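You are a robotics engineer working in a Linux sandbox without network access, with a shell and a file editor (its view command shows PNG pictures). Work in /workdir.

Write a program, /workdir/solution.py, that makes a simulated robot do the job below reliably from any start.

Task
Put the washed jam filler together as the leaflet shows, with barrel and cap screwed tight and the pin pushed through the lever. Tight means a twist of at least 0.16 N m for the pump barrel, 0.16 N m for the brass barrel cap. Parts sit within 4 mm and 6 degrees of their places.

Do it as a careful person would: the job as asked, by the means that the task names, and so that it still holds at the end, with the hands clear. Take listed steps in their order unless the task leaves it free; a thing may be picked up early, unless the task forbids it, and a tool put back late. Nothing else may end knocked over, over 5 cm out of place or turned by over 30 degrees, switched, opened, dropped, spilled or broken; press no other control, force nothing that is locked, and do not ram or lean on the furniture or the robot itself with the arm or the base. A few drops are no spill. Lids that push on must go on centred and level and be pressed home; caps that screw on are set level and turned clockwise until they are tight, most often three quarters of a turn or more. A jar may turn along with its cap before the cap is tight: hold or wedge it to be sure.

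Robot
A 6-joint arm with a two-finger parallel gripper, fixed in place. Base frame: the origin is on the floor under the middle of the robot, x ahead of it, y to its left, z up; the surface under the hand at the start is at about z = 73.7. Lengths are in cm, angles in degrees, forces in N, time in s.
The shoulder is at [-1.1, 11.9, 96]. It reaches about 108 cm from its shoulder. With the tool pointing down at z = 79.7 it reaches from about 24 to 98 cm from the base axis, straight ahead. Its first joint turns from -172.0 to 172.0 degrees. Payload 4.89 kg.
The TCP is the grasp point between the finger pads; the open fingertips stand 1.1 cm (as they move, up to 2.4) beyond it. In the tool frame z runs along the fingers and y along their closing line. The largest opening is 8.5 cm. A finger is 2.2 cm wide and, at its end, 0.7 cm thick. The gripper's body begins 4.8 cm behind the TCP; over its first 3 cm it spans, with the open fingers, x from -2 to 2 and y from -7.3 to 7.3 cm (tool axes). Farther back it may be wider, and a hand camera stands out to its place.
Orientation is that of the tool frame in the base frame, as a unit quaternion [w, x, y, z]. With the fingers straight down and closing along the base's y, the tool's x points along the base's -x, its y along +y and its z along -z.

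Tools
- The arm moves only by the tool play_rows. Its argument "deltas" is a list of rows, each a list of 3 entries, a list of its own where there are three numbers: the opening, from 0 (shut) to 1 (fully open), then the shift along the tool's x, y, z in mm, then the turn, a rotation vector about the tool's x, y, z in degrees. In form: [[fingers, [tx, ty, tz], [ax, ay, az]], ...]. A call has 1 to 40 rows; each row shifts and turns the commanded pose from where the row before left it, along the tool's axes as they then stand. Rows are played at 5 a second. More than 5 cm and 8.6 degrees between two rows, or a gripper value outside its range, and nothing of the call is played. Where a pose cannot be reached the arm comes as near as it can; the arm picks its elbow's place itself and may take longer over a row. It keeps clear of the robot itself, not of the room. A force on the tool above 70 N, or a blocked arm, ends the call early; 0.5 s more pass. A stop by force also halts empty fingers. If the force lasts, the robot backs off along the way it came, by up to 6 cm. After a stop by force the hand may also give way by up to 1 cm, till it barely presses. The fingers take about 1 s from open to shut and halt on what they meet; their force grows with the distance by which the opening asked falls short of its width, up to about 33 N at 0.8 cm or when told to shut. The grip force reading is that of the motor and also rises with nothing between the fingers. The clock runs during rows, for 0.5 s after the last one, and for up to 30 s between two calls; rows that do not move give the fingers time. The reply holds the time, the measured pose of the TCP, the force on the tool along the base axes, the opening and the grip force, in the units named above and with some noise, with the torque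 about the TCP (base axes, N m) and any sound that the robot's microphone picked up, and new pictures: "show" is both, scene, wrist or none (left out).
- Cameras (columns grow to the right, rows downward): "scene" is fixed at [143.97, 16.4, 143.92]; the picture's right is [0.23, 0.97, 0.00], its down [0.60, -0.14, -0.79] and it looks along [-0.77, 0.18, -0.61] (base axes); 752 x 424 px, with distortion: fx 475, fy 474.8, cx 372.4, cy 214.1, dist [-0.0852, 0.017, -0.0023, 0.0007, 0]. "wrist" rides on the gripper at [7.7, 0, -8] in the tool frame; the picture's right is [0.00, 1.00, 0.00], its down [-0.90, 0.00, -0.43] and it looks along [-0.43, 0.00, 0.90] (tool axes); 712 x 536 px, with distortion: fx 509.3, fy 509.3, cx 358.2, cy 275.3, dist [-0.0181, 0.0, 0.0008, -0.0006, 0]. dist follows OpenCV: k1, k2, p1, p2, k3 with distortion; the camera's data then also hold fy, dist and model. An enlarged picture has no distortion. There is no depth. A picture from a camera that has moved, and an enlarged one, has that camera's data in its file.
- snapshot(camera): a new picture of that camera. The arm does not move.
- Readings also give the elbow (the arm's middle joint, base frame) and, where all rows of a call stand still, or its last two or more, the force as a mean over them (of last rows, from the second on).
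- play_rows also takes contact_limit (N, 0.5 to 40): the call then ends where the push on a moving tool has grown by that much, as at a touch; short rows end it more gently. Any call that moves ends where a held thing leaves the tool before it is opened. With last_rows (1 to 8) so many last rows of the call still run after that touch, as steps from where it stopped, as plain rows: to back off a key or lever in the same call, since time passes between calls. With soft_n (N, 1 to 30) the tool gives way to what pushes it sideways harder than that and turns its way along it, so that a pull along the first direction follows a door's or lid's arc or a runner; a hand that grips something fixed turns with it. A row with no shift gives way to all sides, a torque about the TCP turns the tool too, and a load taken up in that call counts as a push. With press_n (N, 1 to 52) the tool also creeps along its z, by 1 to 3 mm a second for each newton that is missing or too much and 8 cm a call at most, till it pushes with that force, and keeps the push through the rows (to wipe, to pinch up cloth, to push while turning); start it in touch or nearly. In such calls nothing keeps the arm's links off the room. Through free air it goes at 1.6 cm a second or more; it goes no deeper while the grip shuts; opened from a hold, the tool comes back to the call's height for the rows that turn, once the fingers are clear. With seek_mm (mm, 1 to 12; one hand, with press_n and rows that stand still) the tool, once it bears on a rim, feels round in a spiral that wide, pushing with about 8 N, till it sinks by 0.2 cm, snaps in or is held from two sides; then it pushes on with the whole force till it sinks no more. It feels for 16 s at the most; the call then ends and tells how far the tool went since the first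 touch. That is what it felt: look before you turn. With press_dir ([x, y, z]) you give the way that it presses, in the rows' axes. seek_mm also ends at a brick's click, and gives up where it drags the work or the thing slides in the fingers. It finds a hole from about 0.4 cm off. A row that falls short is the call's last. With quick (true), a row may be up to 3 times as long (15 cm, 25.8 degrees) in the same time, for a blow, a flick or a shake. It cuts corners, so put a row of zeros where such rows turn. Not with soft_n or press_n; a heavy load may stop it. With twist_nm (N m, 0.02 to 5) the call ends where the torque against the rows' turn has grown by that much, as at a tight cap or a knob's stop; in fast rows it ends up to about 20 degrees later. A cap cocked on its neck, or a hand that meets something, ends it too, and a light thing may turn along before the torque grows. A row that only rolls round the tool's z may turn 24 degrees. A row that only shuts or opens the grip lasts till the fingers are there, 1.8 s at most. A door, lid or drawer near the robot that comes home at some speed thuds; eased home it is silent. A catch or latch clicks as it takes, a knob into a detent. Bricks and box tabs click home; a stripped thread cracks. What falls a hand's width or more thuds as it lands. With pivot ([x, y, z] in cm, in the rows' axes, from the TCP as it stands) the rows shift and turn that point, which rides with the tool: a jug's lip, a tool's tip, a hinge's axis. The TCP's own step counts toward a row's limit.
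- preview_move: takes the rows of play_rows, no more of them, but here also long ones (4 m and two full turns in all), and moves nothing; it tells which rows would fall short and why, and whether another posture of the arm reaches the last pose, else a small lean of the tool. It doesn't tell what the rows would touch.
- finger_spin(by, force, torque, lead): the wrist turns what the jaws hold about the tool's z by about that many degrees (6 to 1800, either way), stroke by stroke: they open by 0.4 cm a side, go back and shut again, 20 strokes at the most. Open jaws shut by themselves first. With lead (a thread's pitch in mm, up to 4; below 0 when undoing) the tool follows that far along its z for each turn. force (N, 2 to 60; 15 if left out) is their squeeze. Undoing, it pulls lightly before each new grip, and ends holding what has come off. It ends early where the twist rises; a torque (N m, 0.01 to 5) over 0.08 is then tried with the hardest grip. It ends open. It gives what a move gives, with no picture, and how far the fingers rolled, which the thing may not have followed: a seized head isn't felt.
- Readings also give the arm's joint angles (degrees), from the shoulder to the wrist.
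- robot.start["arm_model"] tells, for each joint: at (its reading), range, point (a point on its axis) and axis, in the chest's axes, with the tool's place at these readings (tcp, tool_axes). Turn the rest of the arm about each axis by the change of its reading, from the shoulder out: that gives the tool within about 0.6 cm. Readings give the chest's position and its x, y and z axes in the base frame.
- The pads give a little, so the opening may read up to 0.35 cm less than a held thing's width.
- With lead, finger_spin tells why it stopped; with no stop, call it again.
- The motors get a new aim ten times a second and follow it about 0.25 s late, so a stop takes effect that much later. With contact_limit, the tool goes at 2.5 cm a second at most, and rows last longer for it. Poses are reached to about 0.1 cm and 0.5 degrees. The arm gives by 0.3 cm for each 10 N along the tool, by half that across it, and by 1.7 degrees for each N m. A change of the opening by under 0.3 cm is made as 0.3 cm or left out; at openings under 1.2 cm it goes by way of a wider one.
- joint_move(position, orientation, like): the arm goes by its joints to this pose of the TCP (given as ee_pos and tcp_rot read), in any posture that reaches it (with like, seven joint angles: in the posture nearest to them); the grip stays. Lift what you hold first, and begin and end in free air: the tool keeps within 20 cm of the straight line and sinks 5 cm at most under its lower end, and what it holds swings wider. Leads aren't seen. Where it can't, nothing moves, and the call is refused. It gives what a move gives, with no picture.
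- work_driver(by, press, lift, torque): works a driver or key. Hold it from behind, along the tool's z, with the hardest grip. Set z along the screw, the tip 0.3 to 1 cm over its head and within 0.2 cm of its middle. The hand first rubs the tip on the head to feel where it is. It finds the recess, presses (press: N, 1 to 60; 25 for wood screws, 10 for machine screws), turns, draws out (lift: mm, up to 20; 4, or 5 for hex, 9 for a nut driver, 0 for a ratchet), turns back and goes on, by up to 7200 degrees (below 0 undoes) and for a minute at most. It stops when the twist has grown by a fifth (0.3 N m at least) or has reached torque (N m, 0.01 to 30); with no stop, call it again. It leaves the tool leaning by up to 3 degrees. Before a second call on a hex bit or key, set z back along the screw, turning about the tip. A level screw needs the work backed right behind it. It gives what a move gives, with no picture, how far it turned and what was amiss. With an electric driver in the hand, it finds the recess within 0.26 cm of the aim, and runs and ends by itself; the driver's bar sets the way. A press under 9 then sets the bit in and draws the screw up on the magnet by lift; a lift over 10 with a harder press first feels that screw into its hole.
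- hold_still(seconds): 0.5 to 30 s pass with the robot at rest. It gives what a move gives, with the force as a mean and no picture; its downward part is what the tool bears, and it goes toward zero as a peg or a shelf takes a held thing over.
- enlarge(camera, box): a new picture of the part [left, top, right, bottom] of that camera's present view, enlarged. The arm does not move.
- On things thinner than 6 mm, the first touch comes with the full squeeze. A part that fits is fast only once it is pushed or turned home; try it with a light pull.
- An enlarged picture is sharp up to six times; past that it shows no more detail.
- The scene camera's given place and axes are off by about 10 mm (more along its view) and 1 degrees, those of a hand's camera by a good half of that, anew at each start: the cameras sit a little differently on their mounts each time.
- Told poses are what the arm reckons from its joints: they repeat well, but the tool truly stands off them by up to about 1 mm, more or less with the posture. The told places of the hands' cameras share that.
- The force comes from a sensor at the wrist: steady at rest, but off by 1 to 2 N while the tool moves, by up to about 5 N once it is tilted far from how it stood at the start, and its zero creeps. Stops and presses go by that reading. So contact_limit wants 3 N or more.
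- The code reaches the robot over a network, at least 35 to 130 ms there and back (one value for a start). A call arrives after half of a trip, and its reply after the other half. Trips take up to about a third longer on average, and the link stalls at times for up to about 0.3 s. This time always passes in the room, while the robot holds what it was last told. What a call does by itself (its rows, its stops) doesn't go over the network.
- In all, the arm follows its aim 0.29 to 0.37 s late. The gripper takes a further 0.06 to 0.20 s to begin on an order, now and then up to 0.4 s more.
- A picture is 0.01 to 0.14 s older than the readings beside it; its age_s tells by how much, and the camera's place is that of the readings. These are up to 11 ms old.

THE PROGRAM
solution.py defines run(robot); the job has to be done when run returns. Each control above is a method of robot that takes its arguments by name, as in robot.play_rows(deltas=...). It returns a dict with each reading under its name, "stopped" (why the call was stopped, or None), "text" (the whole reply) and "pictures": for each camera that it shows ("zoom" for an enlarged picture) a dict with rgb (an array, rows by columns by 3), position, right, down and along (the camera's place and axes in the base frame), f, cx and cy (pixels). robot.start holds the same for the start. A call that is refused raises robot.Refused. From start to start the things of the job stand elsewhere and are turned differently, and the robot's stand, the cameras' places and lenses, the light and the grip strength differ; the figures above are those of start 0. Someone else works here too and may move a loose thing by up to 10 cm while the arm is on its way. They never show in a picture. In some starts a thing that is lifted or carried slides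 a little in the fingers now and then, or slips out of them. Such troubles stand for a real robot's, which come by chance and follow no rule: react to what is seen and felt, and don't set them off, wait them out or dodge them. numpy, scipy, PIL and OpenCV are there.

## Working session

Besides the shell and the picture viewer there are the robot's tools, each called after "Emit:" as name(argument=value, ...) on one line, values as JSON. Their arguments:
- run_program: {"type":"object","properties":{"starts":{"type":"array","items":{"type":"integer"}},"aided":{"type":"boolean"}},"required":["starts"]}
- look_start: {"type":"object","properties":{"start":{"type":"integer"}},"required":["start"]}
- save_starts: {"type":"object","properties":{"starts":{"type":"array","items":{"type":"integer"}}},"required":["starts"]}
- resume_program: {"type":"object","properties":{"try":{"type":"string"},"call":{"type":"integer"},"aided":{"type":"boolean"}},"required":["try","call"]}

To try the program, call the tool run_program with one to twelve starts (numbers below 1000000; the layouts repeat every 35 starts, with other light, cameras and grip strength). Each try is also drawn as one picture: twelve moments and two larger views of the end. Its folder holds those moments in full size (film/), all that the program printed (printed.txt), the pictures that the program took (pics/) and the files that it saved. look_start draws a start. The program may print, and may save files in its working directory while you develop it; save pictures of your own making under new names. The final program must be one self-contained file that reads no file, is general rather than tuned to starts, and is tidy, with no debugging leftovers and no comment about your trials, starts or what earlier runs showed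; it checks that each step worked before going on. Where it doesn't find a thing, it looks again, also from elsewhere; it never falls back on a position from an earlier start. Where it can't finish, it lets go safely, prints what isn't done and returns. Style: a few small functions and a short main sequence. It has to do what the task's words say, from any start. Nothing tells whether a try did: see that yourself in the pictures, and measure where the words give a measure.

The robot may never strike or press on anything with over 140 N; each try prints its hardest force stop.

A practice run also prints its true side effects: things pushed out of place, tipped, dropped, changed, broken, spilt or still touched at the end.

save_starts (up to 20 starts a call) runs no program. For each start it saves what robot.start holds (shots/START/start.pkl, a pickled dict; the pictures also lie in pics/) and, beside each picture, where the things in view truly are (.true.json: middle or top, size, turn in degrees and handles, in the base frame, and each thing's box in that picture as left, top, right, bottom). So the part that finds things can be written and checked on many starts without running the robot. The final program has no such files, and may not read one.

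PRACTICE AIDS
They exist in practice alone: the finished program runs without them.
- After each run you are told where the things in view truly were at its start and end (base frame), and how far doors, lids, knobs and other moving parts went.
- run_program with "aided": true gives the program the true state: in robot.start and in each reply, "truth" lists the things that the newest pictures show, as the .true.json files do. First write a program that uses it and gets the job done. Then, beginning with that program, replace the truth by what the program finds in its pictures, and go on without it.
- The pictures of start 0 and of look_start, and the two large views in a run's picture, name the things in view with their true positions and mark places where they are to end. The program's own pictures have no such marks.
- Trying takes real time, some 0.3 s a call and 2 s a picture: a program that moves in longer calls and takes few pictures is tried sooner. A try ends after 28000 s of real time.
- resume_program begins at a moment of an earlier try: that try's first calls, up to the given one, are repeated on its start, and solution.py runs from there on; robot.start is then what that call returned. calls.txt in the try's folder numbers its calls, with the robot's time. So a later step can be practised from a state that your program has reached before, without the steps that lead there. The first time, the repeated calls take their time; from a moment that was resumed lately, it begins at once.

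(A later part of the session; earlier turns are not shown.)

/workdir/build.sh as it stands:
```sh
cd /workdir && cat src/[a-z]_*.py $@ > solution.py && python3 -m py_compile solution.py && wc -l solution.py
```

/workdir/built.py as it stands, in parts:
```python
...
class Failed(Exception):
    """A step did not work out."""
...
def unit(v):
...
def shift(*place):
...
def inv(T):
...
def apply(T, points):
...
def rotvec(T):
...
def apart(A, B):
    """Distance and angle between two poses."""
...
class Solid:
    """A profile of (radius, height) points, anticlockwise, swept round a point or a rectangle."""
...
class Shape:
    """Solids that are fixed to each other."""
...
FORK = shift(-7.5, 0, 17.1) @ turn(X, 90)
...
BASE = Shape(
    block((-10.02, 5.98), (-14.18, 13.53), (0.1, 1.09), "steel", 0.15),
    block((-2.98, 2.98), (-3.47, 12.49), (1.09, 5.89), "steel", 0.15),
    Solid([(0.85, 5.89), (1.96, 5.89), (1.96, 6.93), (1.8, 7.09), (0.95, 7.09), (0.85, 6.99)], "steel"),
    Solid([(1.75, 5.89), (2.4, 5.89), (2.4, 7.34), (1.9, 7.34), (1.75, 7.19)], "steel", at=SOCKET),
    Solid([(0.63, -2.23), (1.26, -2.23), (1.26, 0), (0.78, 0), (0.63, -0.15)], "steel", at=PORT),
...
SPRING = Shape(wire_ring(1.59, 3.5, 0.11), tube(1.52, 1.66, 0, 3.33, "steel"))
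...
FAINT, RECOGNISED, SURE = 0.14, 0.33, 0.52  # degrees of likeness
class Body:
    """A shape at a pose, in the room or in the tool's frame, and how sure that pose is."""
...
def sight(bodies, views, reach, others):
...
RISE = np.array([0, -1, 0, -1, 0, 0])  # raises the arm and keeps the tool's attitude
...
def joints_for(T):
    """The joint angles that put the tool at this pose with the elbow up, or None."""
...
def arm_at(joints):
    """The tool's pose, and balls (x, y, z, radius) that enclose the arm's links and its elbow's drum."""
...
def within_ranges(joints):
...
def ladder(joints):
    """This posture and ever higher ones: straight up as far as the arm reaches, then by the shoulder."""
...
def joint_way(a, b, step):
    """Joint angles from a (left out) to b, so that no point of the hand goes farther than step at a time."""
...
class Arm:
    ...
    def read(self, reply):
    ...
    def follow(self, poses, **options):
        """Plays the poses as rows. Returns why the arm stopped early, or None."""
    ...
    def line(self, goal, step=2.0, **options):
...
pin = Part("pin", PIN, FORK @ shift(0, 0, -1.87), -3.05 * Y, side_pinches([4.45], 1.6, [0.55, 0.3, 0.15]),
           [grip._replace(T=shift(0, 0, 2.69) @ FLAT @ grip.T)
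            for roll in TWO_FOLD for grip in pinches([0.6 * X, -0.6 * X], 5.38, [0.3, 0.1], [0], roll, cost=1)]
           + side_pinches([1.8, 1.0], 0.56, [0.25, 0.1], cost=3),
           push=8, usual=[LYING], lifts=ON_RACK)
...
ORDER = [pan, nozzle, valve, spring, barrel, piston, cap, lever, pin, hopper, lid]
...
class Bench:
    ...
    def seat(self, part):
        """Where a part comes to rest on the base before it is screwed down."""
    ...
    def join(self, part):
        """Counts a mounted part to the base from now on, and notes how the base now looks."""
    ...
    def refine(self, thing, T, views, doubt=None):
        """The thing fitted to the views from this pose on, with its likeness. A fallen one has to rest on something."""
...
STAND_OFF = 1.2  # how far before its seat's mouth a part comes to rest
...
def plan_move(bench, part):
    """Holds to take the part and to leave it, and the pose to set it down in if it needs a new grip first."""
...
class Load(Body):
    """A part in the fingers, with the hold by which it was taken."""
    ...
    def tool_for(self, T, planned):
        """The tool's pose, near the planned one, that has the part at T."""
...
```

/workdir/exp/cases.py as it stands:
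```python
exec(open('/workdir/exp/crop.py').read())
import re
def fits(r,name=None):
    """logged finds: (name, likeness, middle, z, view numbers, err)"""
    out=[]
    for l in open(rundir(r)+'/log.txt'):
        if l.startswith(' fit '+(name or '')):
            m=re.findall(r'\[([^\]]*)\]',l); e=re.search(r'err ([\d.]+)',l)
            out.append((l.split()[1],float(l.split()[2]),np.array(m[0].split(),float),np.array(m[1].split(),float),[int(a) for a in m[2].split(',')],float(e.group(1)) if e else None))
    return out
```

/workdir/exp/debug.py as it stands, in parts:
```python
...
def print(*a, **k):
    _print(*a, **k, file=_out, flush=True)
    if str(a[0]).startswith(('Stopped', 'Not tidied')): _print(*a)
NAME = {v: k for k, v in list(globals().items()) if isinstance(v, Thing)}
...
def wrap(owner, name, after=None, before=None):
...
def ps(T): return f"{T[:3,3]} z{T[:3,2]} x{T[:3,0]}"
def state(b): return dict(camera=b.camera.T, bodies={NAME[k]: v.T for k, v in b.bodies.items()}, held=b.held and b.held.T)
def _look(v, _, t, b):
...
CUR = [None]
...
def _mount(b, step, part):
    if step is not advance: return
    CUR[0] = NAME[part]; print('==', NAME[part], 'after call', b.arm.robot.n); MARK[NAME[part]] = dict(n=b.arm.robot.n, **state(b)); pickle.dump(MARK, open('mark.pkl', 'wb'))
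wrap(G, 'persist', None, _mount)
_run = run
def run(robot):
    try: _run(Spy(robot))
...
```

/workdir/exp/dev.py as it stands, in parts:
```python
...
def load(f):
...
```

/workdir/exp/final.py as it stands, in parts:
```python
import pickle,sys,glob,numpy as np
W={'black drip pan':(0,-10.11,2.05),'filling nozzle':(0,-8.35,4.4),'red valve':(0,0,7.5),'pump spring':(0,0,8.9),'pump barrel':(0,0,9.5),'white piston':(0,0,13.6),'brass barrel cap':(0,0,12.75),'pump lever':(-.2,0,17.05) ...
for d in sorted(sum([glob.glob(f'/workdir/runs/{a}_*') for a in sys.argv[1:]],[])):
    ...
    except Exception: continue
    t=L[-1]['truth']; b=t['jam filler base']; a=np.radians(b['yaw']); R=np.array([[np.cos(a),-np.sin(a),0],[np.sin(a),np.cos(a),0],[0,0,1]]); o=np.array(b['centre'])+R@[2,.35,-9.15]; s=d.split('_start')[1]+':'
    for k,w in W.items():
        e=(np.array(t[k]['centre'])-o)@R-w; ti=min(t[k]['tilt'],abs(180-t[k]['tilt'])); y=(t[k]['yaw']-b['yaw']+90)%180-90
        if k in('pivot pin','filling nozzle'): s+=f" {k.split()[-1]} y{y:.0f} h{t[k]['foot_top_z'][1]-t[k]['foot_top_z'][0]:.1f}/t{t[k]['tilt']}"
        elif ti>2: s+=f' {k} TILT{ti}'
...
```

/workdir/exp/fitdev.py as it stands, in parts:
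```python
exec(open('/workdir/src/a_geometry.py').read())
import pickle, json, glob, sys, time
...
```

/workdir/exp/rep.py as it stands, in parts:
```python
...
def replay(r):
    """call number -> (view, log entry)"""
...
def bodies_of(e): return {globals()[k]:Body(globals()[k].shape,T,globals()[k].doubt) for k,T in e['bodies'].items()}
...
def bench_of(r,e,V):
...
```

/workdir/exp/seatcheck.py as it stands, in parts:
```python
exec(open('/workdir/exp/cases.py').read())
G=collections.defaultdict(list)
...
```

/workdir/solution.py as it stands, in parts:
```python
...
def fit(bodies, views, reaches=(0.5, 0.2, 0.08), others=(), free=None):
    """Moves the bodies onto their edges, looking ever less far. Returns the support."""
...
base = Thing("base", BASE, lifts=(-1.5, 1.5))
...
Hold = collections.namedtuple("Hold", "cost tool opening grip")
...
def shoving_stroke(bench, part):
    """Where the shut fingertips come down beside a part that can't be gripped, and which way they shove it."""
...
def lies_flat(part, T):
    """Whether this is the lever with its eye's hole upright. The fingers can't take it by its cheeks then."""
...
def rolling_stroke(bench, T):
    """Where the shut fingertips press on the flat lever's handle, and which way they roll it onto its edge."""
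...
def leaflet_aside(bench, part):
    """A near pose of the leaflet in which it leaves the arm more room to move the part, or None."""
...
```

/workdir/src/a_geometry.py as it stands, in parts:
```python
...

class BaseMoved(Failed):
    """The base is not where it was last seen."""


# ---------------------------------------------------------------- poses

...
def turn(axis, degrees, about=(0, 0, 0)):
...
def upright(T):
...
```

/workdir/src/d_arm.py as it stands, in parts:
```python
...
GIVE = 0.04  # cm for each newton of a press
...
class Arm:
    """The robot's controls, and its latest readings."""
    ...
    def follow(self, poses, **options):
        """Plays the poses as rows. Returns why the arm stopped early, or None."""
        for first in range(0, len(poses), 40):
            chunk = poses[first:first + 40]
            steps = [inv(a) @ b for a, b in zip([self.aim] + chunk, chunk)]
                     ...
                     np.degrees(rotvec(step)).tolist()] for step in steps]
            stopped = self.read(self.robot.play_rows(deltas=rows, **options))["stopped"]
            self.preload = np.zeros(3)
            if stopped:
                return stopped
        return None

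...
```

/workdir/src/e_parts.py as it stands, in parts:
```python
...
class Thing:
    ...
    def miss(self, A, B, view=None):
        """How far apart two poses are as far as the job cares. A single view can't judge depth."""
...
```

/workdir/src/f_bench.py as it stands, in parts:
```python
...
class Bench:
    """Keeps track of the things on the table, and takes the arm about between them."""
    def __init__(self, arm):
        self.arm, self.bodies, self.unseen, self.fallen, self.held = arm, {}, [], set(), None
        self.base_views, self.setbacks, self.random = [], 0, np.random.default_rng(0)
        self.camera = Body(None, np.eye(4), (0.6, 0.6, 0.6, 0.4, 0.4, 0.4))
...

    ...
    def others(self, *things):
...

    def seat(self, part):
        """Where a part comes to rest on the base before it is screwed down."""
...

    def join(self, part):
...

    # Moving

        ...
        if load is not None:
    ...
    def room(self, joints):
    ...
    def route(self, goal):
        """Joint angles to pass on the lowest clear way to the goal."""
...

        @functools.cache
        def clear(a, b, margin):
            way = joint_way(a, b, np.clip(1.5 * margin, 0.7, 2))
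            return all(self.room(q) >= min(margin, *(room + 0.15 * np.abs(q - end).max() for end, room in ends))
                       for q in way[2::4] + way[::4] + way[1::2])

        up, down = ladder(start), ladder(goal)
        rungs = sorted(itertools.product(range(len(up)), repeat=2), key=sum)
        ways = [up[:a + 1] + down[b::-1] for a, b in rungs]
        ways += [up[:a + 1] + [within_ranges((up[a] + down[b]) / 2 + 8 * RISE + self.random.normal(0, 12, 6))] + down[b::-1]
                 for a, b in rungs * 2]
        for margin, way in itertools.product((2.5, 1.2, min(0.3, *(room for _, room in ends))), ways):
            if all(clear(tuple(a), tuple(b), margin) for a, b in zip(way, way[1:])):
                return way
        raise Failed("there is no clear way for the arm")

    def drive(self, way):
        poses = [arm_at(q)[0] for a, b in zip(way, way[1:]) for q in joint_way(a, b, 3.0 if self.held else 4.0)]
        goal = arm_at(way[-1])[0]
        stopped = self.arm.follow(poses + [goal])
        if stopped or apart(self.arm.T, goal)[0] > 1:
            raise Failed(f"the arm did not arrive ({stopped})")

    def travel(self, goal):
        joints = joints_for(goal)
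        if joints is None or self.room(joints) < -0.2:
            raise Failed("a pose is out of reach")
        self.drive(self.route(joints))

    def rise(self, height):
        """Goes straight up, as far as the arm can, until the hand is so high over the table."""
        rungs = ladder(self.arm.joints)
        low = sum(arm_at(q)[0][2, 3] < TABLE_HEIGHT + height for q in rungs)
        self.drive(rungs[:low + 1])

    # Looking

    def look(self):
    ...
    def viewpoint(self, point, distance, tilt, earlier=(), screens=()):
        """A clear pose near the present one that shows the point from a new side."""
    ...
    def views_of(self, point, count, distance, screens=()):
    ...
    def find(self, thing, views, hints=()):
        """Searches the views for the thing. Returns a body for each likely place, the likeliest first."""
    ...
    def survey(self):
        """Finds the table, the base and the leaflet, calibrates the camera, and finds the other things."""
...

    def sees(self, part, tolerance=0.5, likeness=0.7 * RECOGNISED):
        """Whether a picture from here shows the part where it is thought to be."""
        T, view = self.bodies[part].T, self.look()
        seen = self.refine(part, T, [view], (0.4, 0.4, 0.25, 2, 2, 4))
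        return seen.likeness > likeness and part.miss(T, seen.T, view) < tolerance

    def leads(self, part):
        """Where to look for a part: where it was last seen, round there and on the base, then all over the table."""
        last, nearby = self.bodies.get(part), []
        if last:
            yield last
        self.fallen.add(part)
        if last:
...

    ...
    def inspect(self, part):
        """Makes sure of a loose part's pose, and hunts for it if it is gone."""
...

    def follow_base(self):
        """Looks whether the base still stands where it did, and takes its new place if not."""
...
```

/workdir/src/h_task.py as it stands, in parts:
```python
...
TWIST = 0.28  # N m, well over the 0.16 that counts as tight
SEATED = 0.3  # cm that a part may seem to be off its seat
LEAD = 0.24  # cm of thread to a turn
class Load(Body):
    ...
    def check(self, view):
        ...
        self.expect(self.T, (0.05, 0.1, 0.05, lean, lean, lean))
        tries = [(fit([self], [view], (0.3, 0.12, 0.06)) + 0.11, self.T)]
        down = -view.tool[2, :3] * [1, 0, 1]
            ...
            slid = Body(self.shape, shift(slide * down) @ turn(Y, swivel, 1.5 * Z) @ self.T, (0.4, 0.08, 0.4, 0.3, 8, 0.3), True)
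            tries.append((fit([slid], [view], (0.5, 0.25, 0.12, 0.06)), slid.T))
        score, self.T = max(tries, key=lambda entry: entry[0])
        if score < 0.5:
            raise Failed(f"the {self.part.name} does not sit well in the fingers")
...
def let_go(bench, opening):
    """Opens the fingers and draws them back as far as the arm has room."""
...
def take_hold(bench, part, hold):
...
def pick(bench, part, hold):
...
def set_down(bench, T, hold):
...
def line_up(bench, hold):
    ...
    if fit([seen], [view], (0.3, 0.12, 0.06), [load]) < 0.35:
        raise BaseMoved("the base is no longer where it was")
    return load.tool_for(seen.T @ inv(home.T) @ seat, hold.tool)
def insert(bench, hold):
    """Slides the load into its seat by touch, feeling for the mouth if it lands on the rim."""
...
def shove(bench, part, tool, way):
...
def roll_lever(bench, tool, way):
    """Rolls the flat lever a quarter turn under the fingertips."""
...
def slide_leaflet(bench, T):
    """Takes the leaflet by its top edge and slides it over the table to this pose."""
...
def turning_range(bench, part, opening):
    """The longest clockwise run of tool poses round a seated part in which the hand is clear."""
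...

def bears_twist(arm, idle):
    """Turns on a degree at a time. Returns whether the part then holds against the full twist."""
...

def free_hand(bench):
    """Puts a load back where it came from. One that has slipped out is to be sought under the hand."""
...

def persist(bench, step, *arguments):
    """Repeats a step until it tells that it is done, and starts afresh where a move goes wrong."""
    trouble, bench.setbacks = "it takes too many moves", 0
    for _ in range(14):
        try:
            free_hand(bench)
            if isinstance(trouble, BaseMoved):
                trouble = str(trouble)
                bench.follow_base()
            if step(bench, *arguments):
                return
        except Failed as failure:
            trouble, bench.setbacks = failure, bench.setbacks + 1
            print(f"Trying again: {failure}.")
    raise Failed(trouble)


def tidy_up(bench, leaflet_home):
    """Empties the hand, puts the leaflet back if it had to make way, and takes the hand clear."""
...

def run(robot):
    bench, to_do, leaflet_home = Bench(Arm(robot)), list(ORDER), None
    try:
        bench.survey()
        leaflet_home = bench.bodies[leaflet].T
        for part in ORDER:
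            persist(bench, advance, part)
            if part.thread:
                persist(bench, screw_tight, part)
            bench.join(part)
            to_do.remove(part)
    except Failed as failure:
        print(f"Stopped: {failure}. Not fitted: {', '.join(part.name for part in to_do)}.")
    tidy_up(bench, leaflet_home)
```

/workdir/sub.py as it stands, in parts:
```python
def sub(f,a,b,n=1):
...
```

```bash
cd /workdir && cat exp/seatcheck.py; cat > exp/pinend.py <<'E'
exec(open('/workdir/exp/cases.py').read())
import os
for r in sorted(glob.glob(f'/workdir/runs/{sys.argv[1]}_start*')):
    r=os.path.basename(r)
    if not os.path.exists(f'runs/{r}/log.pkl'): continue
    V,E=replay(r); M=pickle.load(open(f'runs/{r}/mark.pkl','rb'))
    if 'hopper' not in M: continue
    ns=[n for n in sorted(E) if n<=M['hopper']['n']][-3:]; e=E[ns[-1]]; B=bench_of(r,e,V); B.views_of=lambda *a:[]
    for p in ORDER[:8]: B.join(p)
    b=B.refine(pin,B.seat(pin),[V[n] for n in ns],(.3,.3,.3,5,5,5)); L=inv(B.bodies[base].T)@b.T
    t=e['truth']['pivot pin']; tb=e['truth']['jam filler base']
    print(r,f'{b.likeness:.2f}',np.degrees(L[[0,2],2]).round(1),(apply(L,[0,0,1.87])-FORK[:3,3]).round(2),'| truth',t['size'],t['yaw']-tb['yaw'],t['tilt'],(np.array(t['foot_top_z'])-tb['foot_top_z'][0]).round(1),(apply(inv(B.bodies[base].T),t['centre'])-FORK[:3,3]).round(2))
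E
python3 exp/pinend.py 020;python3 exp/pinend.py 019
```

```text
exec(open('/workdir/exp/cases.py').read())
G=collections.defaultdict(list)
for r in sys.argv[1:]:
    V,E=replay(r); keys=sorted(E)
    for p in ORDER:
        name=[k for k in TN if globals()[k] is p][0]; ns=[n for n in keys if E[n]['part']==name and name not in E[n]['bodies'] and E[n]['held'] is None][:3]
        if len(ns)<3: continue
        e=E[ns[-1]]; B=bench_of('',e,V); B.views_of=lambda *a: []
        for q in ORDER[:ORDER.index(p)]: B.join(q)
        T=B.bodies[base].T@p.seat; b=B.refine(p,T,[V[n] for n in ns],(.3,.3,.3,2,2,2)); G[name].append(f'{b.likeness*100:.0f}/{p.miss(T,b.T)*100:.0f}'); V.clear()
for k,v in G.items(): print(k,*v)
020_start14 0.58 [-1.  -3.1] [ 0.05  0.04 -0.01] | truth [1.6, 5.4, 1.6] 6.0 69 [15.9 18.2] [ 0.08 -0.86 -0.21]
020_start37 0.69 [ 1.2 -3. ] [-0.06 -0.01 -0.01] | truth [1.6, 5.4, 1.6] -1.0 24 [15.9 18.3] [ 0.08 -0.88 -0.2 ]
020_start38 0.64 [ 0.1 -3.2] [-0.02 -0.04 -0.01] | truth [1.6, 5.4, 1.6] 0.0 11 [16.  18.1] [-0.08 -0.89 -0.14]
020_start39 0.64 [ 1.4 -3.7] [-0.1  -0.    0.03] | truth [1.6, 5.4, 1.6] -1.0 26 [15.9 18.3] [-0.02 -0.95 -0.2 ]
020_start40 0.63 [-0.9 -2.7] [ 0.06 -0.08 -0.06] | truth [1.6, 5.4, 1.6] -2.0 43 [15.8 18.3] [ 0.01 -1.   -0.17]
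020_start45 0.79 [ 0.7 -1.4] [-0.03 -0.03 -0.09] | truth [1.6, 5.4, 1.6] 180.0 174 [16.1 18. ] [-0.02 -0.87 -0.22]
020_start47 0.67 [-0.6 -1.7] [-0.04 -0.05 -0.08] | truth [1.6, 5.4, 1.6] 0.0 33 [15.9 18.3] [-0.   -0.85 -0.19]
020_start51 0.69 [ 0.2 -3.3] [ 0.04 -0.04 -0.01] | truth [1.6, 5.4, 1.6] 2.0 43 [15.8 18.3] [ 0.03 -0.82 -0.06]
020_start53 0.65 [ 0.6 -2.4] [-0.04 -0.04 -0.03] | truth [1.6, 5.4, 1.6] 0.0 3 [16.1 18. ] [-0.   -0.87 -0.14]
020_start54 0.69 [ 0.4 -1.7] [-0.04 -0.02 -0.1 ] | truth [1.6, 5.4, 1.6] 2.0 43 [15.8 18.3] [ 0.09 -0.91 -0.19]
019_start11 0.32 [-0.1 -2.3] [ 0.02 -0.12 -0.14] | truth [1.6, 5.4, 1.6] 178.0 128 [15.8 18.3] [ 0.08 -0.85 -0.16]
```

```bash
cd /workdir && cp -r src /tmp/src_020 && python3 - <<'E'
from sub import sub
s=open('src/f_bench.py').read()
a=s.index("        up, down = ladder(start), ladder(goal)"); b=s.index("    def travel")
s=s[:a]+'''        up, down = ladder(start), ladder(goal)
        least = min(0.3, *(room for _, room in ends))
        for margin, (a, b) in itertools.product((2.5, 1.2, least), sorted(np.ndindex(len(up), len(down)), key=sum)):
            way = up[:a + 1] + down[b::-1]
            if all(clear(tuple(a), tuple(b), margin) for a, b in zip(way, way[1:])):
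                return way
        return self.detour(start, goal, lambda a, b: clear(tuple(a), tuple(b), least))

    def detour(self, start, goal, clear):
        """Grows chance paths from both ends until two of them can be linked."""
        trees = [[start]], [[goal]]
        for side in (0, 1) * 250:
            path = trees[side][self.random.integers(len(trees[side]))]
            joints = within_ranges(path[-1] + self.random.uniform(1, 14) * (0.6 * RISE + self.random.normal(size=6)))
            if clear(path[-1], joints):
                trees[side].append(path + [joints])
                other = min(trees[1 - side], key=lambda other: np.abs(other[-1] - joints).max() * self.random.uniform(1, 2))
                if clear(joints, other[-1]):
                    return (trees[side][-1] + other[::-1])[::-1 if side else 1]
        raise Failed("there is no clear way for the arm")

    def drive(self, way):
        poses = [arm_at(q)[0] for a, b in zip(way, way[1:]) for q in joint_way(a, b, 3.0 if self.held else 4.0)]
        goal = arm_at(way[-1])[0]
        stopped = self.arm.follow(poses + [goal])
        if not stopped and 0.4 < apart(self.arm.T, goal)[0] < 2:
            stopped = self.arm.line(goal)
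        if stopped or apart(self.arm.T, goal)[0] > 1:
            raise Failed(f"the arm did not arrive ({stopped})")

'''+s[b:]
open('src/f_bench.py','w').write(s)
E
./build.sh; cat > exp/rt.py <<'E'
exec(open('/workdir/exp/cases.py').read())
V,E=replay('020_start51'); e=E[441]; B=bench_of('',e,V); B.views_of=lambda *a:[]
for p in ORDER[:8]: B.join(p)
e0=E[436]; B.bodies[pin]=bodies_of(e0)[pin]; m=plan_move(B,pin); B.bodies.pop(pin)
B.held=Load(pin,m.taking,m.taking.tool); out=B.bodies[base].T[:3,:3]@(pin.out+STAND_OFF*unit(pin.out))
g=joints_for(shift(out)@B.held.tool_for(B.seat(pin),m.leaving.tool)); print(B.arm.joints,g,[round(B.room(q),1) for q in ladder(B.arm.joints)],[round(B.room(q),1) for q in ladder(g)])
for k in range(4):
    t=time.time(); w=B.route(g); print(time.time()-t,len(w),min(B.room(q) for a,b in zip(w,w[1:]) for q in joint_way(a,b,.3)), sum(len(joint_way(a,b,3)) for a,b in zip(w,w[1:])))
V,E=replay('020_start39'); e=E[131]; B=bench_of('',e,V); print(B.arm.joints,[round(B.room(q),1) for q in ladder(B.arm.joints)])
T=B.viewpoint(B.bodies[spring].middle,19+SPRING.radius,32,[V[131]],B.others(spring,rack,stand)); g=joints_for(T); print(g,[round(B.room(q),1) for q in ladder(g)])
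for k in range(4):
    t=time.time(); w=B.route(g); print(time.time()-t,len(w),min(B.room(q) for a,b in zip(w,w[1:]) for q in joint_way(a,b,.3)), sum(len(joint_way(a,b,3)) for a,b in zip(w,w[1:])))
E
python3 exp/rt.py
```

```text
1779 solution.py
[ 52.57  47.1   78.04 133.41  73.11 116.44] [ 70.77  34.9   71.18  92.71  94.26 -17.35] [np.float64(0.4), np.float64(-0.4), np.float64(-0.0), np.float64(1.1), np.float64(3.0), np.float64(3.0), np.float64(3.0), np.float64(3.0)] [np.float64(1.3), np.float64(2.0), np.float64(3.0), np.float64(3.0), np.float64(3.0), np.float64(3.0), np.float64(3.0), np.float64(3.0)]
0.6942152976989746 6 0.23590473197981188 53
0.45410966873168945 4 0.3868180985528422 45
1.5119197368621826 9 0.3471013473279865 64
0.41056108474731445 5 0.4175588186531074 39
[ 52.62  -3.37 129.72 120.26  93.1  152.61] [np.float64(2.3), np.float64(3.0), np.float64(0.8), np.float64(-1.0), np.float64(-2.2), np.float64(-2.4), np.float64(-1.0), np.float64(2.4)]
[ 16.78 -39.4  154.28 116.63  75.55 -82.98] [np.float64(3.0), np.float64(3.0), np.float64(3.0), np.float64(3.0), np.float64(3.0), np.float64(3.0), np.float64(3.0), np.float64(2.5)]
3.6785027980804443 7 0.3624884557723999 59
2.748044729232788 11 1.4347702945323255 78
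4.391504764556885 14 0.5190650749075196 80
5.798238754272461 10 0.8333158178717919 64
```

```bash
cd /workdir && python3 - <<'E'
from sub import sub
sub('src/f_bench.py','''        least = min(0.3, *(room for _, room in ends))
        for margin, (a, b) in itertools.product((2.5, 1.2, least), sorted(np.ndindex(len(up), len(down)), key=sum)):
            way = up[:a + 1] + down[b::-1]
            if all(clear(tuple(a), tuple(b), margin) for a, b in zip(way, way[1:])):
                return way
        return self.detour(start, goal, lambda a, b: clear(tuple(a), tuple(b), least))
''','''        ways = [up[:a + 1] + down[b::-1] for a, b in sorted(np.ndindex(len(up), len(down)), key=sum)]
        for margin in (2.5, 1.2, min(0.3, *(room for _, room in ends))):
            for way in ways:
                if all(clear(margin, tuple(a), tuple(b)) for a, b in zip(way, way[1:])):
                    return way
            if margin < 2 and (way := self.detour(start, goal, functools.partial(clear, margin))):
                return way
        raise Failed("there is no clear way for the arm")
''')
sub('src/f_bench.py','def clear(a, b, margin):','def clear(margin, a, b):')
sub('src/f_bench.py','(0, 1) * 250','(0, 1) * 150')
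sub('src/f_bench.py','if clear(path[-1], joints):','if clear(tuple(path[-1]), tuple(joints)):')
sub('src/f_bench.py','''if clear(joints, other[-1]):
                    return (trees[side][-1] + other[::-1])[::-1 if side else 1]
        raise Failed("there is no clear way for the arm")''','''if clear(tuple(joints), tuple(other[-1])):
                    return (trees[side][-1] + other[::-1])[::-1 if side else 1]
        return None''')
s=open('src/f_bench.py').read()
a=s.index("    def seat(self"); b=s.index("    # Moving")
s=s[:a]+'''    def seat(self, part, screwed=0.0):
        """Where a part sits on the base when this share of its thread is screwed down."""
        return self.bodies[base].T @ shift((1 - screwed) * part.thread * Z) @ part.seat

    def join(self, part):
        """Counts a part to the base from now on."""
        self.bodies.pop(part, None)
        self.mounted = sorted([*self.mounted, part], key=ORDER.index)
        self.bodies[base].shape = assembly(*self.mounted)

    def loosen(self, part):
        """Takes a mounted part for a thing of its own again."""
        self.bodies[part] = Body(part.shape, self.seat(part, 1))
        self.mounted = [other for other in self.mounted if other is not part]
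        self.bodies[base].shape = assembly(*self.mounted)

'''+s[b:]
a=s.index("    def sees(self"); b=s.index("    def leads")
s=s[:a]+'''    def sees(self, part, tolerance=0.5, likeness=0.7 * RECOGNISED):
        """Whether a picture from here shows the part where it is thought to be."""
        T, view, size = self.bodies[part].T, self.look(), max(1, part.shape.radius / 9)
        seen = self.refine(part, T, [view], (0.4, 0.4, 0.25, *np.array([2, 2, 4]) / size ** 2))
        return seen.likeness > likeness and part.miss(T, seen.T, view) < tolerance * size

    def shows_seated(self, part, views):
        T = self.seat(part, 1)
        seen = self.refine(part, T, views, (0.3, 0.3, 0.3, 2, 2, 2))
        return seen.likeness > (RECOGNISED + SURE) / 2 and part.miss(T, seen.T) < 0.42

'''+s[b:]
s=s.replace("self.base_views, self.setbacks, self.random = [], 0, np.random.default_rng(0)","self.mounted, self.base_views, self.setbacks, self.random = [], [], 0, np.random.default_rng(0)")
open('src/f_bench.py','w').write(s)
open('src/e_parts.py','a').write('''

@functools.cache
def seated_solids(part):
    return [Solid(s.profile, s.colour, s.half, part.seat @ s.at, drawn=False) for s in part.shape.solids]


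def assembly(*parts):
    """The base with these parts on it. They hide it, but their own edges are not looked for."""
    return Shape(*BASE.solids, *[solid for part in parts for solid in seated_solids(part)])
''')
E
./build.sh; cat > exp/review.py <<'E'
exec(open('/workdir/exp/cases.py').read())
G=collections.defaultdict(list)
for r in sys.argv[1:]:
    V,E=replay(r); keys=sorted(E)
    for p in ORDER:
        name=[k for k in TN if globals()[k] is p][0]; ns=[n for n in keys if E[n]['part']==name and name not in E[n]['bodies'] and E[n]['held'] is None][:3]
        if len(ns)<3: continue
        e=E[ns[-1]]; B=bench_of('',e,V); views=[V[n] for n in ns]
        for q in ORDER[:ORDER.index(p)+1]: B.join(q)
        for q in B.mounted:
            if q in (pan,nozzle,lever,pin,hopper) or q is p:
                B.loosen(q); T=B.seat(q,1); b=B.refine(q,T,views,(.3,.3,.3,2,2,2)); n=sum(len(s.points) for s in sight([Body(q.shape,T)],views,.1,B.others(q)))
                G[q.name].append((b.likeness,q.miss(T,b.T),n/q.shape.edge_count,r[9:]+name)); B.join(q)
        V.clear()
for k,v in G.items():
    f=lambda x:f'{x[0]*100:.0f}/{x[1]*100:.0f}/{x[2]:.1f}:{x[3]}'
    print(k,len(v),*map(f,sorted(v)[:5]),'| miss',*map(f,sorted(v,key=lambda x:-x[1])[:3]))
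E
export OMP_NUM_THREADS=1 OPENBLAS_NUM_THREADS=1; (python3 exp/review.py 020_start{14,37,38,39,40} > /tmp/a.txt & python3 exp/review.py 020_start{45,47,49,51,53,54} > /tmp/b.txt; wait); cat /tmp/a.txt /tmp/b.txt
```

```text
1800 solution.py
drip pan 55 62/21/1.5:14hopper 64/34/1.9:14cap 64/24/1.5:14lid 65/32/2.0:14barrel 67/18/2.1:38pin | miss 64/34/1.9:14cap 71/32/2.4:38piston 65/32/2.0:14barrel
nozzle 50 53/20/1.4:14spring 55/22/0.9:14lever 56/22/1.5:40pin 57/16/1.4:14piston 57/16/1.7:14pin | miss 72/34/1.8:40lever 60/32/1.6:40lid 63/31/1.6:39lever
valve 5 75/4/2.6:39valve 76/8/2.7:14valve 77/6/2.7:38valve 77/6/2.6:37valve 78/7/2.7:40valve | miss 76/8/2.7:14valve 78/7/2.7:40valve 77/6/2.6:37valve
spring 5 73/23/3.0:39spring 73/20/3.1:14spring 75/11/3.1:38spring 76/10/3.0:37spring 78/17/3.0:40spring | miss 73/23/3.0:39spring 73/20/3.1:14spring 78/17/3.0:40spring
barrel 5 75/17/3.0:14barrel 84/16/3.0:37barrel 84/16/2.9:39barrel 84/20/2.9:38barrel 88/21/2.9:40barrel | miss 88/21/2.9:40barrel 84/20/2.9:38barrel 75/17/3.0:14barrel
piston 5 56/14/1.2:14piston 59/15/1.3:38piston 60/11/1.3:39piston 62/16/1.3:37piston 65/14/1.3:40piston | miss 62/16/1.3:37piston 59/15/1.3:38piston 56/14/1.2:14piston
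cap 5 83/10/2.7:39cap 84/8/2.6:14cap 85/6/2.6:38cap 86/6/2.7:40cap 87/6/2.7:37cap | miss 83/10/2.7:39cap 84/8/2.6:14cap 85/6/2.6:38cap
lever 20 63/33/2.4:39lever 78/19/2.4:14hopper 79/17/2.4:14lever 79/23/2.4:14lid 79/15/2.5:38hopper | miss 63/33/2.4:39lever 79/23/2.4:14lid 85/22/2.5:40lever
pin 15 59/13/2.0:14pin 61/12/1.9:39hopper 62/17/2.0:40lid 62/11/2.0:38pin 62/15/1.9:40pin | miss 63/19/1.9:40hopper 62/17/2.0:40lid 68/17/1.5:14hopper
hopper 10 52/8/0.6:37lid 53/13/0.6:38lid 55/9/0.6:39lid 57/13/0.6:40lid 63/11/0.7:14lid | miss 95/13/2.9:37hopper 53/13/0.6:38lid 57/13/0.6:40lid
lid 5 93/12/2.8:40lid 94/6/2.9:39lid 94/15/2.9:14lid 94/6/2.9:37lid 95/10/2.9:38lid | miss 94/15/2.9:14lid 93/12/2.8:40lid 95/10/2.9:38lid
drip pan 63 62/25/2.6:51lever 62/26/2.6:51cap 63/20/2.6:51spring 64/19/1.9:49piston 64/25/2.5:51hopper | miss 68/39/2.2:47pin 68/38/2.2:47lid 71/37/2.5:47spring
nozzle 57 62/21/2.3:51lever 63/20/2.3:51cap 64/23/2.2:51hopper 65/24/2.2:51pin 65/14/1.5:49spring | miss 70/40/1.6:47lid 71/39/1.6:47pin 68/36/1.5:47hopper
valve 6 75/4/2.5:53valve 75/5/2.6:47valve 76/3/2.5:54valve 78/4/2.7:49valve 78/6/2.7:45valve | miss 79/6/2.7:51valve 78/6/2.7:45valve 75/5/2.6:47valve
spring 6 65/16/3.0:51spring 71/19/3.0:47spring 74/15/3.0:45spring 76/18/3.1:49spring 77/13/3.0:53spring | miss 71/19/3.0:47spring 76/18/3.1:49spring 78/17/2.9:54spring
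barrel 6 75/20/3.0:51barrel 80/12/3.0:49barrel 83/12/2.9:45barrel 85/13/2.8:47barrel 86/6/2.9:53barrel | miss 75/20/3.0:51barrel 85/13/2.8:47barrel 83/12/2.9:45barrel
piston 6 57/10/1.3:45piston 59/12/1.3:51piston 60/13/1.2:49piston 60/10/1.3:54piston 61/11/1.3:53piston | miss 64/13/1.3:47piston 60/13/1.2:49piston 59/12/1.3:51piston
cap 6 84/8/2.6:49cap 85/10/2.7:45cap 85/5/2.7:47cap 86/6/2.6:54cap 87/10/2.7:53cap | miss 87/10/2.7:53cap 85/10/2.7:45cap 88/8/2.7:51cap
lever 21 15/76/2.5:47pin 18/48/2.4:47lid 21/58/2.5:47lever 22/64/2.5:47hopper 72/16/2.5:51hopper | miss 15/76/2.5:47pin 22/64/2.5:47hopper 21/58/2.5:47lever
pin 15 64/11/2.0:53pin 65/14/2.0:53lid 65/12/2.0:53hopper 66/13/1.9:47lid 67/12/1.9:47hopper | miss 68/14/2.0:54pin 65/14/2.0:53lid 67/13/2.0:47pin
hopper 10 51/10/0.6:53lid 58/10/0.6:45lid 59/15/0.7:51lid 59/18/0.6:47lid 66/11/0.7:54lid | miss 59/18/0.6:47lid 59/15/0.7:51lid 89/14/2.7:51hopper
lid 5 91/18/2.9:51lid 93/8/2.9:53lid 94/12/2.9:54lid 96/15/2.9:45lid 96/9/2.9:47lid | miss 91/18/2.9:51lid 96/15/2.9:45lid 94/12/2.9:54lid
```

```bash
cd /workdir && cat exp/final.py; python3 exp/final.py 020
```

```text
import pickle,sys,glob,numpy as np
W={'black drip pan':(0,-10.11,2.05),'filling nozzle':(0,-8.35,4.4),'red valve':(0,0,7.5),'pump spring':(0,0,8.9),'pump barrel':(0,0,9.5),'white piston':(0,0,13.6),'brass barrel cap':(0,0,12.75),'pump lever':(-.2,0,17.05),'pivot pin':(-7.5,-.82,17.05),'jam hopper':(0,9.51,12.0),'orange hopper lid':(0,9.51,19.0)}
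for d in sorted(sum([glob.glob(f'/workdir/runs/{a}_*') for a in sys.argv[1:]],[])):
    try: L=pickle.load(open(d+'/log.pkl','rb'))
    except Exception: continue
    t=L[-1]['truth']; b=t['jam filler base']; a=np.radians(b['yaw']); R=np.array([[np.cos(a),-np.sin(a),0],[np.sin(a),np.cos(a),0],[0,0,1]]); o=np.array(b['centre'])+R@[2,.35,-9.15]; s=d.split('_start')[1]+':'
    for k,w in W.items():
        e=(np.array(t[k]['centre'])-o)@R-w; ti=min(t[k]['tilt'],abs(180-t[k]['tilt'])); y=(t[k]['yaw']-b['yaw']+90)%180-90
        if k in('pivot pin','filling nozzle'): s+=f" {k.split()[-1]} y{y:.0f} h{t[k]['foot_top_z'][1]-t[k]['foot_top_z'][0]:.1f}/t{t[k]['tilt']}"
        elif ti>2: s+=f' {k} TILT{ti}'
        if np.linalg.norm(e)>.25: s+=f' [{k.split()[-1]} {e.round(2)}]'
    l0,l1=L[12]['truth']['jam filler leaflet'],t['jam filler leaflet']; dl=np.linalg.norm(np.subtract(l0['centre'],l1['centre']))
    print(s,f'leaflet {dl:.1f}' if dl>.3 else '')
14: nozzle y0 h2.9/t4 pin y6 h2.3/t69 leaflet 0.7
37: nozzle y-1 h2.9/t4 pin y-1 h2.4/t24 
38: nozzle y-2 h3.5/t23 pin y0 h2.1/t11 
39: nozzle y-56 h2.9/t88 pin y-1 h2.4/t26 
40: nozzle y2 h3.4/t21 pin y-2 h2.5/t43 leaflet 0.5
45: nozzle y0 h2.8/t3 pin y0 h1.9/t175 
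47: nozzle y-1 h2.9/t3 [lever [ -6.28 -12.3  -15.2 ]] pin y0 h2.4/t34 leaflet 0.7
49: nozzle y0 h2.9/t4 [lever [-0.08  0.29 -0.  ]] pin y-65 h1.9/t11 [pin [-26.37  -6.72 -15.7 ]] [hopper [-10.45  20.25  -6.05]] [lid [-28.89  19.5  -17.35]] 
51: nozzle y-2 h3.4/t21 pin y2 h2.5/t43 leaflet 0.5
53: nozzle y-2 h3.4/t17 pin y0 h1.9/t3 
54: nozzle y1 h3.2/t14 pin y2 h2.5/t43 leaflet 0.7
```

```bash
cd /workdir && cat > exp/basemove.py <<'E'
exec(open('/workdir/exp/cases.py').read())
for r in sys.argv[1:]:
    V,E=replay(r); keys=sorted(E); print(r)
    for p in (pan,spring,barrel,cap,pin,lid):
        name=[k for k in TN if globals()[k] is p][0]; ns=[n for n in keys if E[n]['part']==name and name not in E[n]['bodies'] and E[n]['held'] is None][:3]
        if len(ns)<3: continue
        e=E[ns[-1]]; B=bench_of('',e,V); views=[V[n] for n in ns]
        for q in ORDER[:ORDER.index(p)+1]: B.join(q)
        T0=B.bodies[base].T; b=B.refine(base,T0,views,(.5,.5,.3,.03,.03,2)); out=[]
        for q in (pan,nozzle)[:len(B.mounted)]:
            B.loosen(q); T=B.seat(q,1); c=B.refine(q,T,views,(.3,.3,.3,2,2,2)); out+=[f'{q.miss(T,c.T):.2f}>{q.miss(b.T@q.seat,c.T):.2f}',(apply(inv(b.T),c.middle)-apply(q.seat,q.shape.middle)).round(2)]; B.join(q)
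        print('  ',name,e['truth'][TN['base']]['centre'],f'{b.likeness:.2f}',(b.T-T0)[:3,3].round(2),np.degrees(rotvec(b.T@inv(T0)))[2].round(2),*out)
        V.clear()
E
python3 exp/basemove.py 020_start{47,14,38}
```

```text
020_start47
   pan [34.7, 65.3, 82.9] 0.82 [ 0.06  0.01 -0.1 ] 0.05 0.33>0.24 [ 0.05 -0.15 -0.18]
   spring [34.7, 65.3, 82.9] 0.81 [ 0.07  0.01 -0.13] 0.05 0.37>0.26 [ 0.04 -0.17 -0.19] 0.30>0.19 [-0.01 -0.1  -0.16]
   barrel [34.6, 65.3, 82.9] 0.82 [ 0.03  0.02 -0.1 ] 0.06 0.17>0.09 [ 0.02 -0.06 -0.06] 0.25>0.20 [-0.06 -0.09 -0.12]
   cap [34.6, 65.3, 82.9] 0.81 [ 0.04  0.05 -0.09] 0.02 0.19>0.09 [ 0.03 -0.02 -0.08] 0.31>0.22 [-0.04 -0.1  -0.18]
   pin [34.6, 65.3, 82.9] 0.81 [ 0.05  0.04 -0.14] 0.03 0.39>0.27 [ 0.11 -0.18 -0.17] 0.39>0.26 [-0.04 -0.14 -0.21]
   lid [34.6, 65.3, 82.9] 0.76 [ 0.05  0.06 -0.14] -0.0 0.38>0.25 [ 0.11 -0.15 -0.17] 0.40>0.26 [-0.04 -0.15 -0.2 ]
020_start14
   pan [31.4, 77.5, 83.2] 0.80 [ 0.02 -0.06 -0.01] -0.0 0.10>0.09 [ 0.02 -0.01 -0.06]
   spring [31.4, 77.5, 83.2] 0.78 [ 0.04 -0.03 -0.06] -0.0 0.29>0.25 [ 0.01 -0.16 -0.18] 0.20>0.21 [ 0.05 -0.   -0.01]
   barrel [31.4, 77.5, 83.2] 0.80 [ 0.03 -0.04 -0.02] 0.01 0.32>0.31 [-0.07 -0.15 -0.26] 0.16>0.17 [ 0.05 -0.04 -0.1 ]
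   cap [31.4, 77.5, 83.2] 0.79 [ 0.05 -0.04 -0.04] 0.03 0.34>0.31 [-0.08 -0.14 -0.25] 0.19>0.18 [ 0.02 -0.06 -0.12]
   pin [31.4, 77.5, 83.2] 0.79 [-0.01 -0.04 -0.01] 0.13 0.15>0.18 [-0.06 -0.13 -0.11] 0.16>0.17 [-0.02 -0.06 -0.1 ]
   lid [31.4, 77.5, 83.2] 0.69 [ 0.06 -0.04 -0.07] 0.13 0.24>0.19 [-0.05 -0.09 -0.14] 0.20>0.18 [ 0.06 -0.08 -0.14]
020_start38
   pan [17.1, 72.9, 83.1] 0.84 [ 0.02  0.02 -0.08] 0.02 0.28>0.20 [-0.01 -0.1  -0.17]
   spring [17.1, 72.9, 83.1] 0.83 [ 0.02 -0.   -0.08] 0.01 0.20>0.13 [-0.02 -0.06 -0.11] 0.26>0.22 [-0.02 -0.1  -0.18]
   barrel [17.1, 72.9, 83.1] 0.82 [ 0.01  0.   -0.09] 0.09 0.15>0.11 [-0.09  0.03 -0.01] 0.25>0.20 [-0.03 -0.09 -0.15]
   cap [17.1, 73.0, 83.1] 0.80 [ 0.04  0.01 -0.07] 0.04 0.16>0.09 [-0.04 -0.03 -0.06] 0.24>0.21 [ 0.01 -0.09 -0.13]
   pin [17.1, 73.0, 83.1] 0.81 [ 0.03  0.01 -0.08] 0.07 0.18>0.13 [-0.08  0.03 -0.05] 0.26>0.21 [-0.   -0.12 -0.16]
   lid [17.1, 73.0, 83.1] 0.76 [ 0.03  0.01 -0.12] 0.1 0.21>0.13 [-0.08  0.01 -0.06] 0.29>0.20 [-0.01 -0.11 -0.16]
```

```bash
cd /workdir && python3 - <<'E'
from sub import sub
sub('src/a_geometry.py','''

class BaseMoved(Failed):
    """The base is not where it was last seen."""
''','')
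s=open('src/f_bench.py').read()
a=s.index("    def shows_seated"); b=s.index("    def leads"); s=s[:a]+s[b:]
a=s.index("    def follow_base")
s=s[:a]+'''    def review(self):
        """Looks the filler over and returns the views. Outer parts that are not in their seats count as loose again."""
        home = self.bodies[base]
        views = self.views_of(home.middle, 3, 40)
        seen = self.refine(base, home.T, views)
        if seen.likeness < SURE:
            seen = self.find(base, views, [home.T])[0]
        if seen.likeness < RECOGNISED:
            raise Failed("the base was not found")
        if base.miss(seen.T, home.T) > SEATED:
            home.T = shift((home.T - seen.T)[2, 3] * Z) @ upright(seen.T)
        for part in [part for part in self.mounted if part in (pan, nozzle, lever, pin, self.mounted[-1])]:
            self.loosen(part)
            body = self.refine(part, seen.T @ part.seat, views, (0.3, 0.3, 0.3, 2, 2, 2))
            if body.likeness > (RECOGNISED + SURE) / 2 and part.miss(seen.T @ part.seat, body.T) < 0.4:
                self.join(part)
        return views
'''
open('src/f_bench.py','w').write(s)

sub('src/h_task.py','''+ 0.11, self.T)]''','''+ 0.15, self.T)]''')
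sub('src/h_task.py','''            tries.append((fit([slid], [view], (0.5, 0.25, 0.12, 0.06)), slid.T))
        score, self.T = max(tries, key=lambda entry: entry[0])
        if score < 0.5:''','''            score = fit([slid], [view], (0.5, 0.25, 0.12, 0.06))
            tries.append((score - 0.008 * apart(slid.T, self.T)[1], slid.T))
        score, self.T = max(tries, key=lambda entry: entry[0])
        if score < 0.52:''')
sub('src/h_task.py','raise BaseMoved(','raise Failed(')
s=open('src/h_task.py').read()
a=s.index("def bears_twist"); b=s.index("def free_hand")
s=s[:a]+'''def bears_twist(arm, idle, degrees):
    """Turns on a degree at a time. Returns whether the part then holds against the full twist."""
    for _ in range(degrees):
        arm.follow([arm.aim @ turn(Z, 1)] * 3)
        if arm.torque[2] - idle > TWIST:
            return True
    return False


def screw_tight(bench, part):
    """Turns the seated part clockwise, stroke by stroke, until it is tight."""
    arm, grip = bench.arm, part.grips[0]
    opening = grip.width + 0.9
    stroke = turning_range(bench, part, opening)
    take_hold(bench, part, Hold(0, stroke[0], opening, grip))
    for count in range(20):
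        sunk = shift(-min(part.thread, count * LEAD * 5 * (len(stroke) - 1) / 360) * Z)
        if count:
            arm.grip(opening)
            arm.follow([sunk @ tool for tool in stroke[::-1]] + [sunk @ stroke[0]])
            arm.grip(0)
        idle = arm.torque[2]
        if count == 0 and bears_twist(arm, idle, 4):
            return let_go(bench, opening)
        stopped = arm.follow([sunk @ tool for tool in stroke[1:]], press_n=5, twist_nm=0.15)
        arm.preload = -GIVE * 5 * Z
        if stopped and bears_twist(arm, idle, 35):
            return let_go(bench, opening)
    let_go(bench, opening)
    raise Failed(f"the {part.name} does not get tight")


def fasten(bench, part):
    if part.thread:
        screw_tight(bench, part)
    bench.join(part)


def advance(bench, part):
    """Looks where the part is and makes the next move with it."""
    bench.inspect(part)
    T = bench.bodies[part].T
    if min(part.miss(T, bench.seat(part, screwed)) for screwed in (0, 0.5, 1)) < SEATED:
        fasten(bench, part)
    elif lies_flat(part, T) and (stroke := rolling_stroke(bench, T)):
        roll_lever(bench, *stroke)
    elif move := plan_move(bench, part):
        pick(bench, part, move.taking)
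        if move.stopover is None:
            insert(bench, move.leaving)
            fasten(bench, part)
            views = bench.review()
            if not bench.missing(part):
                bench.base_views = views
        else:
            set_down(bench, move.stopover, move.leaving)
    elif (aside := leaflet_aside(bench, part)) is not None:
        slide_leaflet(bench, aside)
    elif stroke := shoving_stroke(bench, part):
        shove(bench, part, *stroke)
    else:
        raise Failed(f"there is no way to grip the {part.name}")


def build_up_to(bench, last):
    """Makes a move with the first part that is missing. Returns whether all up to this one are mounted."""
    advance(bench, bench.missing(last)[0])
    return not bench.missing(last)


'''+s[b:]
a=s.index("def persist"); b=s.index("def tidy_up")
s=s[:a]+'''def persist(bench, step, *arguments):
    """Repeats a step until it tells that it is done. After a mishap it empties the hand and looks the work over."""
    mishap, bench.setbacks = None, 0
    for _ in range(16):
        try:
            if mishap:
                free_hand(bench)
                bench.review()
                mishap = None
            if step(bench, *arguments):
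                return
        except Failed as failure:
            mishap, bench.setbacks = failure, bench.setbacks + 1
            print(f"Trying again: {failure}.")
    raise mishap or Failed("it takes too many moves")


'''+s[b:]
a=s.index("def run(robot)")
s=s[:a]+'''def run(robot):
    bench, leaflet_home = Bench(Arm(robot)), None
    try:
        bench.survey()
        leaflet_home = bench.bodies[leaflet].T
        for part in ORDER:
            persist(bench, build_up_to, part)
    except Failed as failure:
        print(f"Stopped: {failure}.")
    tidy_up(bench, leaflet_home)
    missing = ", ".join(part.name for part in bench.missing(lid))
    print(f"Not fitted: {missing}." if missing else "The jam filler is put together.")
'''
s=s.replace("    advance(bench, bench.missing(last)[0])\n","    if missing := bench.missing(last):\n        advance(bench, missing[0])\n")
open('src/h_task.py','w').write(s)
sub('src/f_bench.py','''    def join(self, part):''','''    def missing(self, last):
        return [part for part in ORDER[:ORDER.index(last) + 1] if part not in self.mounted]

    def join(self, part):''')
sub('src/f_bench.py','''        self.bodies.pop(part, None)
''','''        self.bodies.pop(part, None)
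        self.fallen.discard(part)
''')
sub('src/d_arm.py','''            stopped = self.read(self.robot.play_rows(deltas=rows, **options))["stopped"]
''','''            try:
                stopped = self.read(self.robot.play_rows(deltas=rows, **options))["stopped"]
            except self.robot.Refused as refusal:
                raise Failed(f"a move was refused ({refusal})") from refusal
''')
sub('exp/debug.py',"if step is not advance: return","if step is not build_up_to: return")
sub('exp/debug.py',"('Stopped', 'Not tidied')","('Stopped', 'Not ', 'The jam')")
sub('exp/debug.py',"held=b.held and b.held.T)","held=b.held and b.held.T, mounted=[NAME[k] for k in b.mounted])")
sub('exp/debug.py',"_run = run\n","""wrap(G, 'advance', None, lambda b, part: CUR.__setitem__(0, NAME[part]))
REF = []
wrap(Bench, 'refine', lambda r, _, t, b, thing, T, *a: REF.append(f'{NAME[thing]} {r.likeness:.2f}/{thing.miss(T, r.T):.2f}'))
wrap(Bench, 'review', lambda r, old, t, b: print(' review', [v.n for v in r], *REF[:1], *REF[1:][-5:], *['LOOSE ' + NAME[p] for p in old if p not in b.mounted]), lambda b: REF.clear() or b.mounted)
_run = run
""")
sub('sm.sh','DROP|','DROP|LOOSE|')
E
./build.sh exp/debug.py exp/faults.py && python3 -m pyflakes solution.py 2>/dev/null; python3 -c "import solution"
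```

```text
1916 solution.py
```

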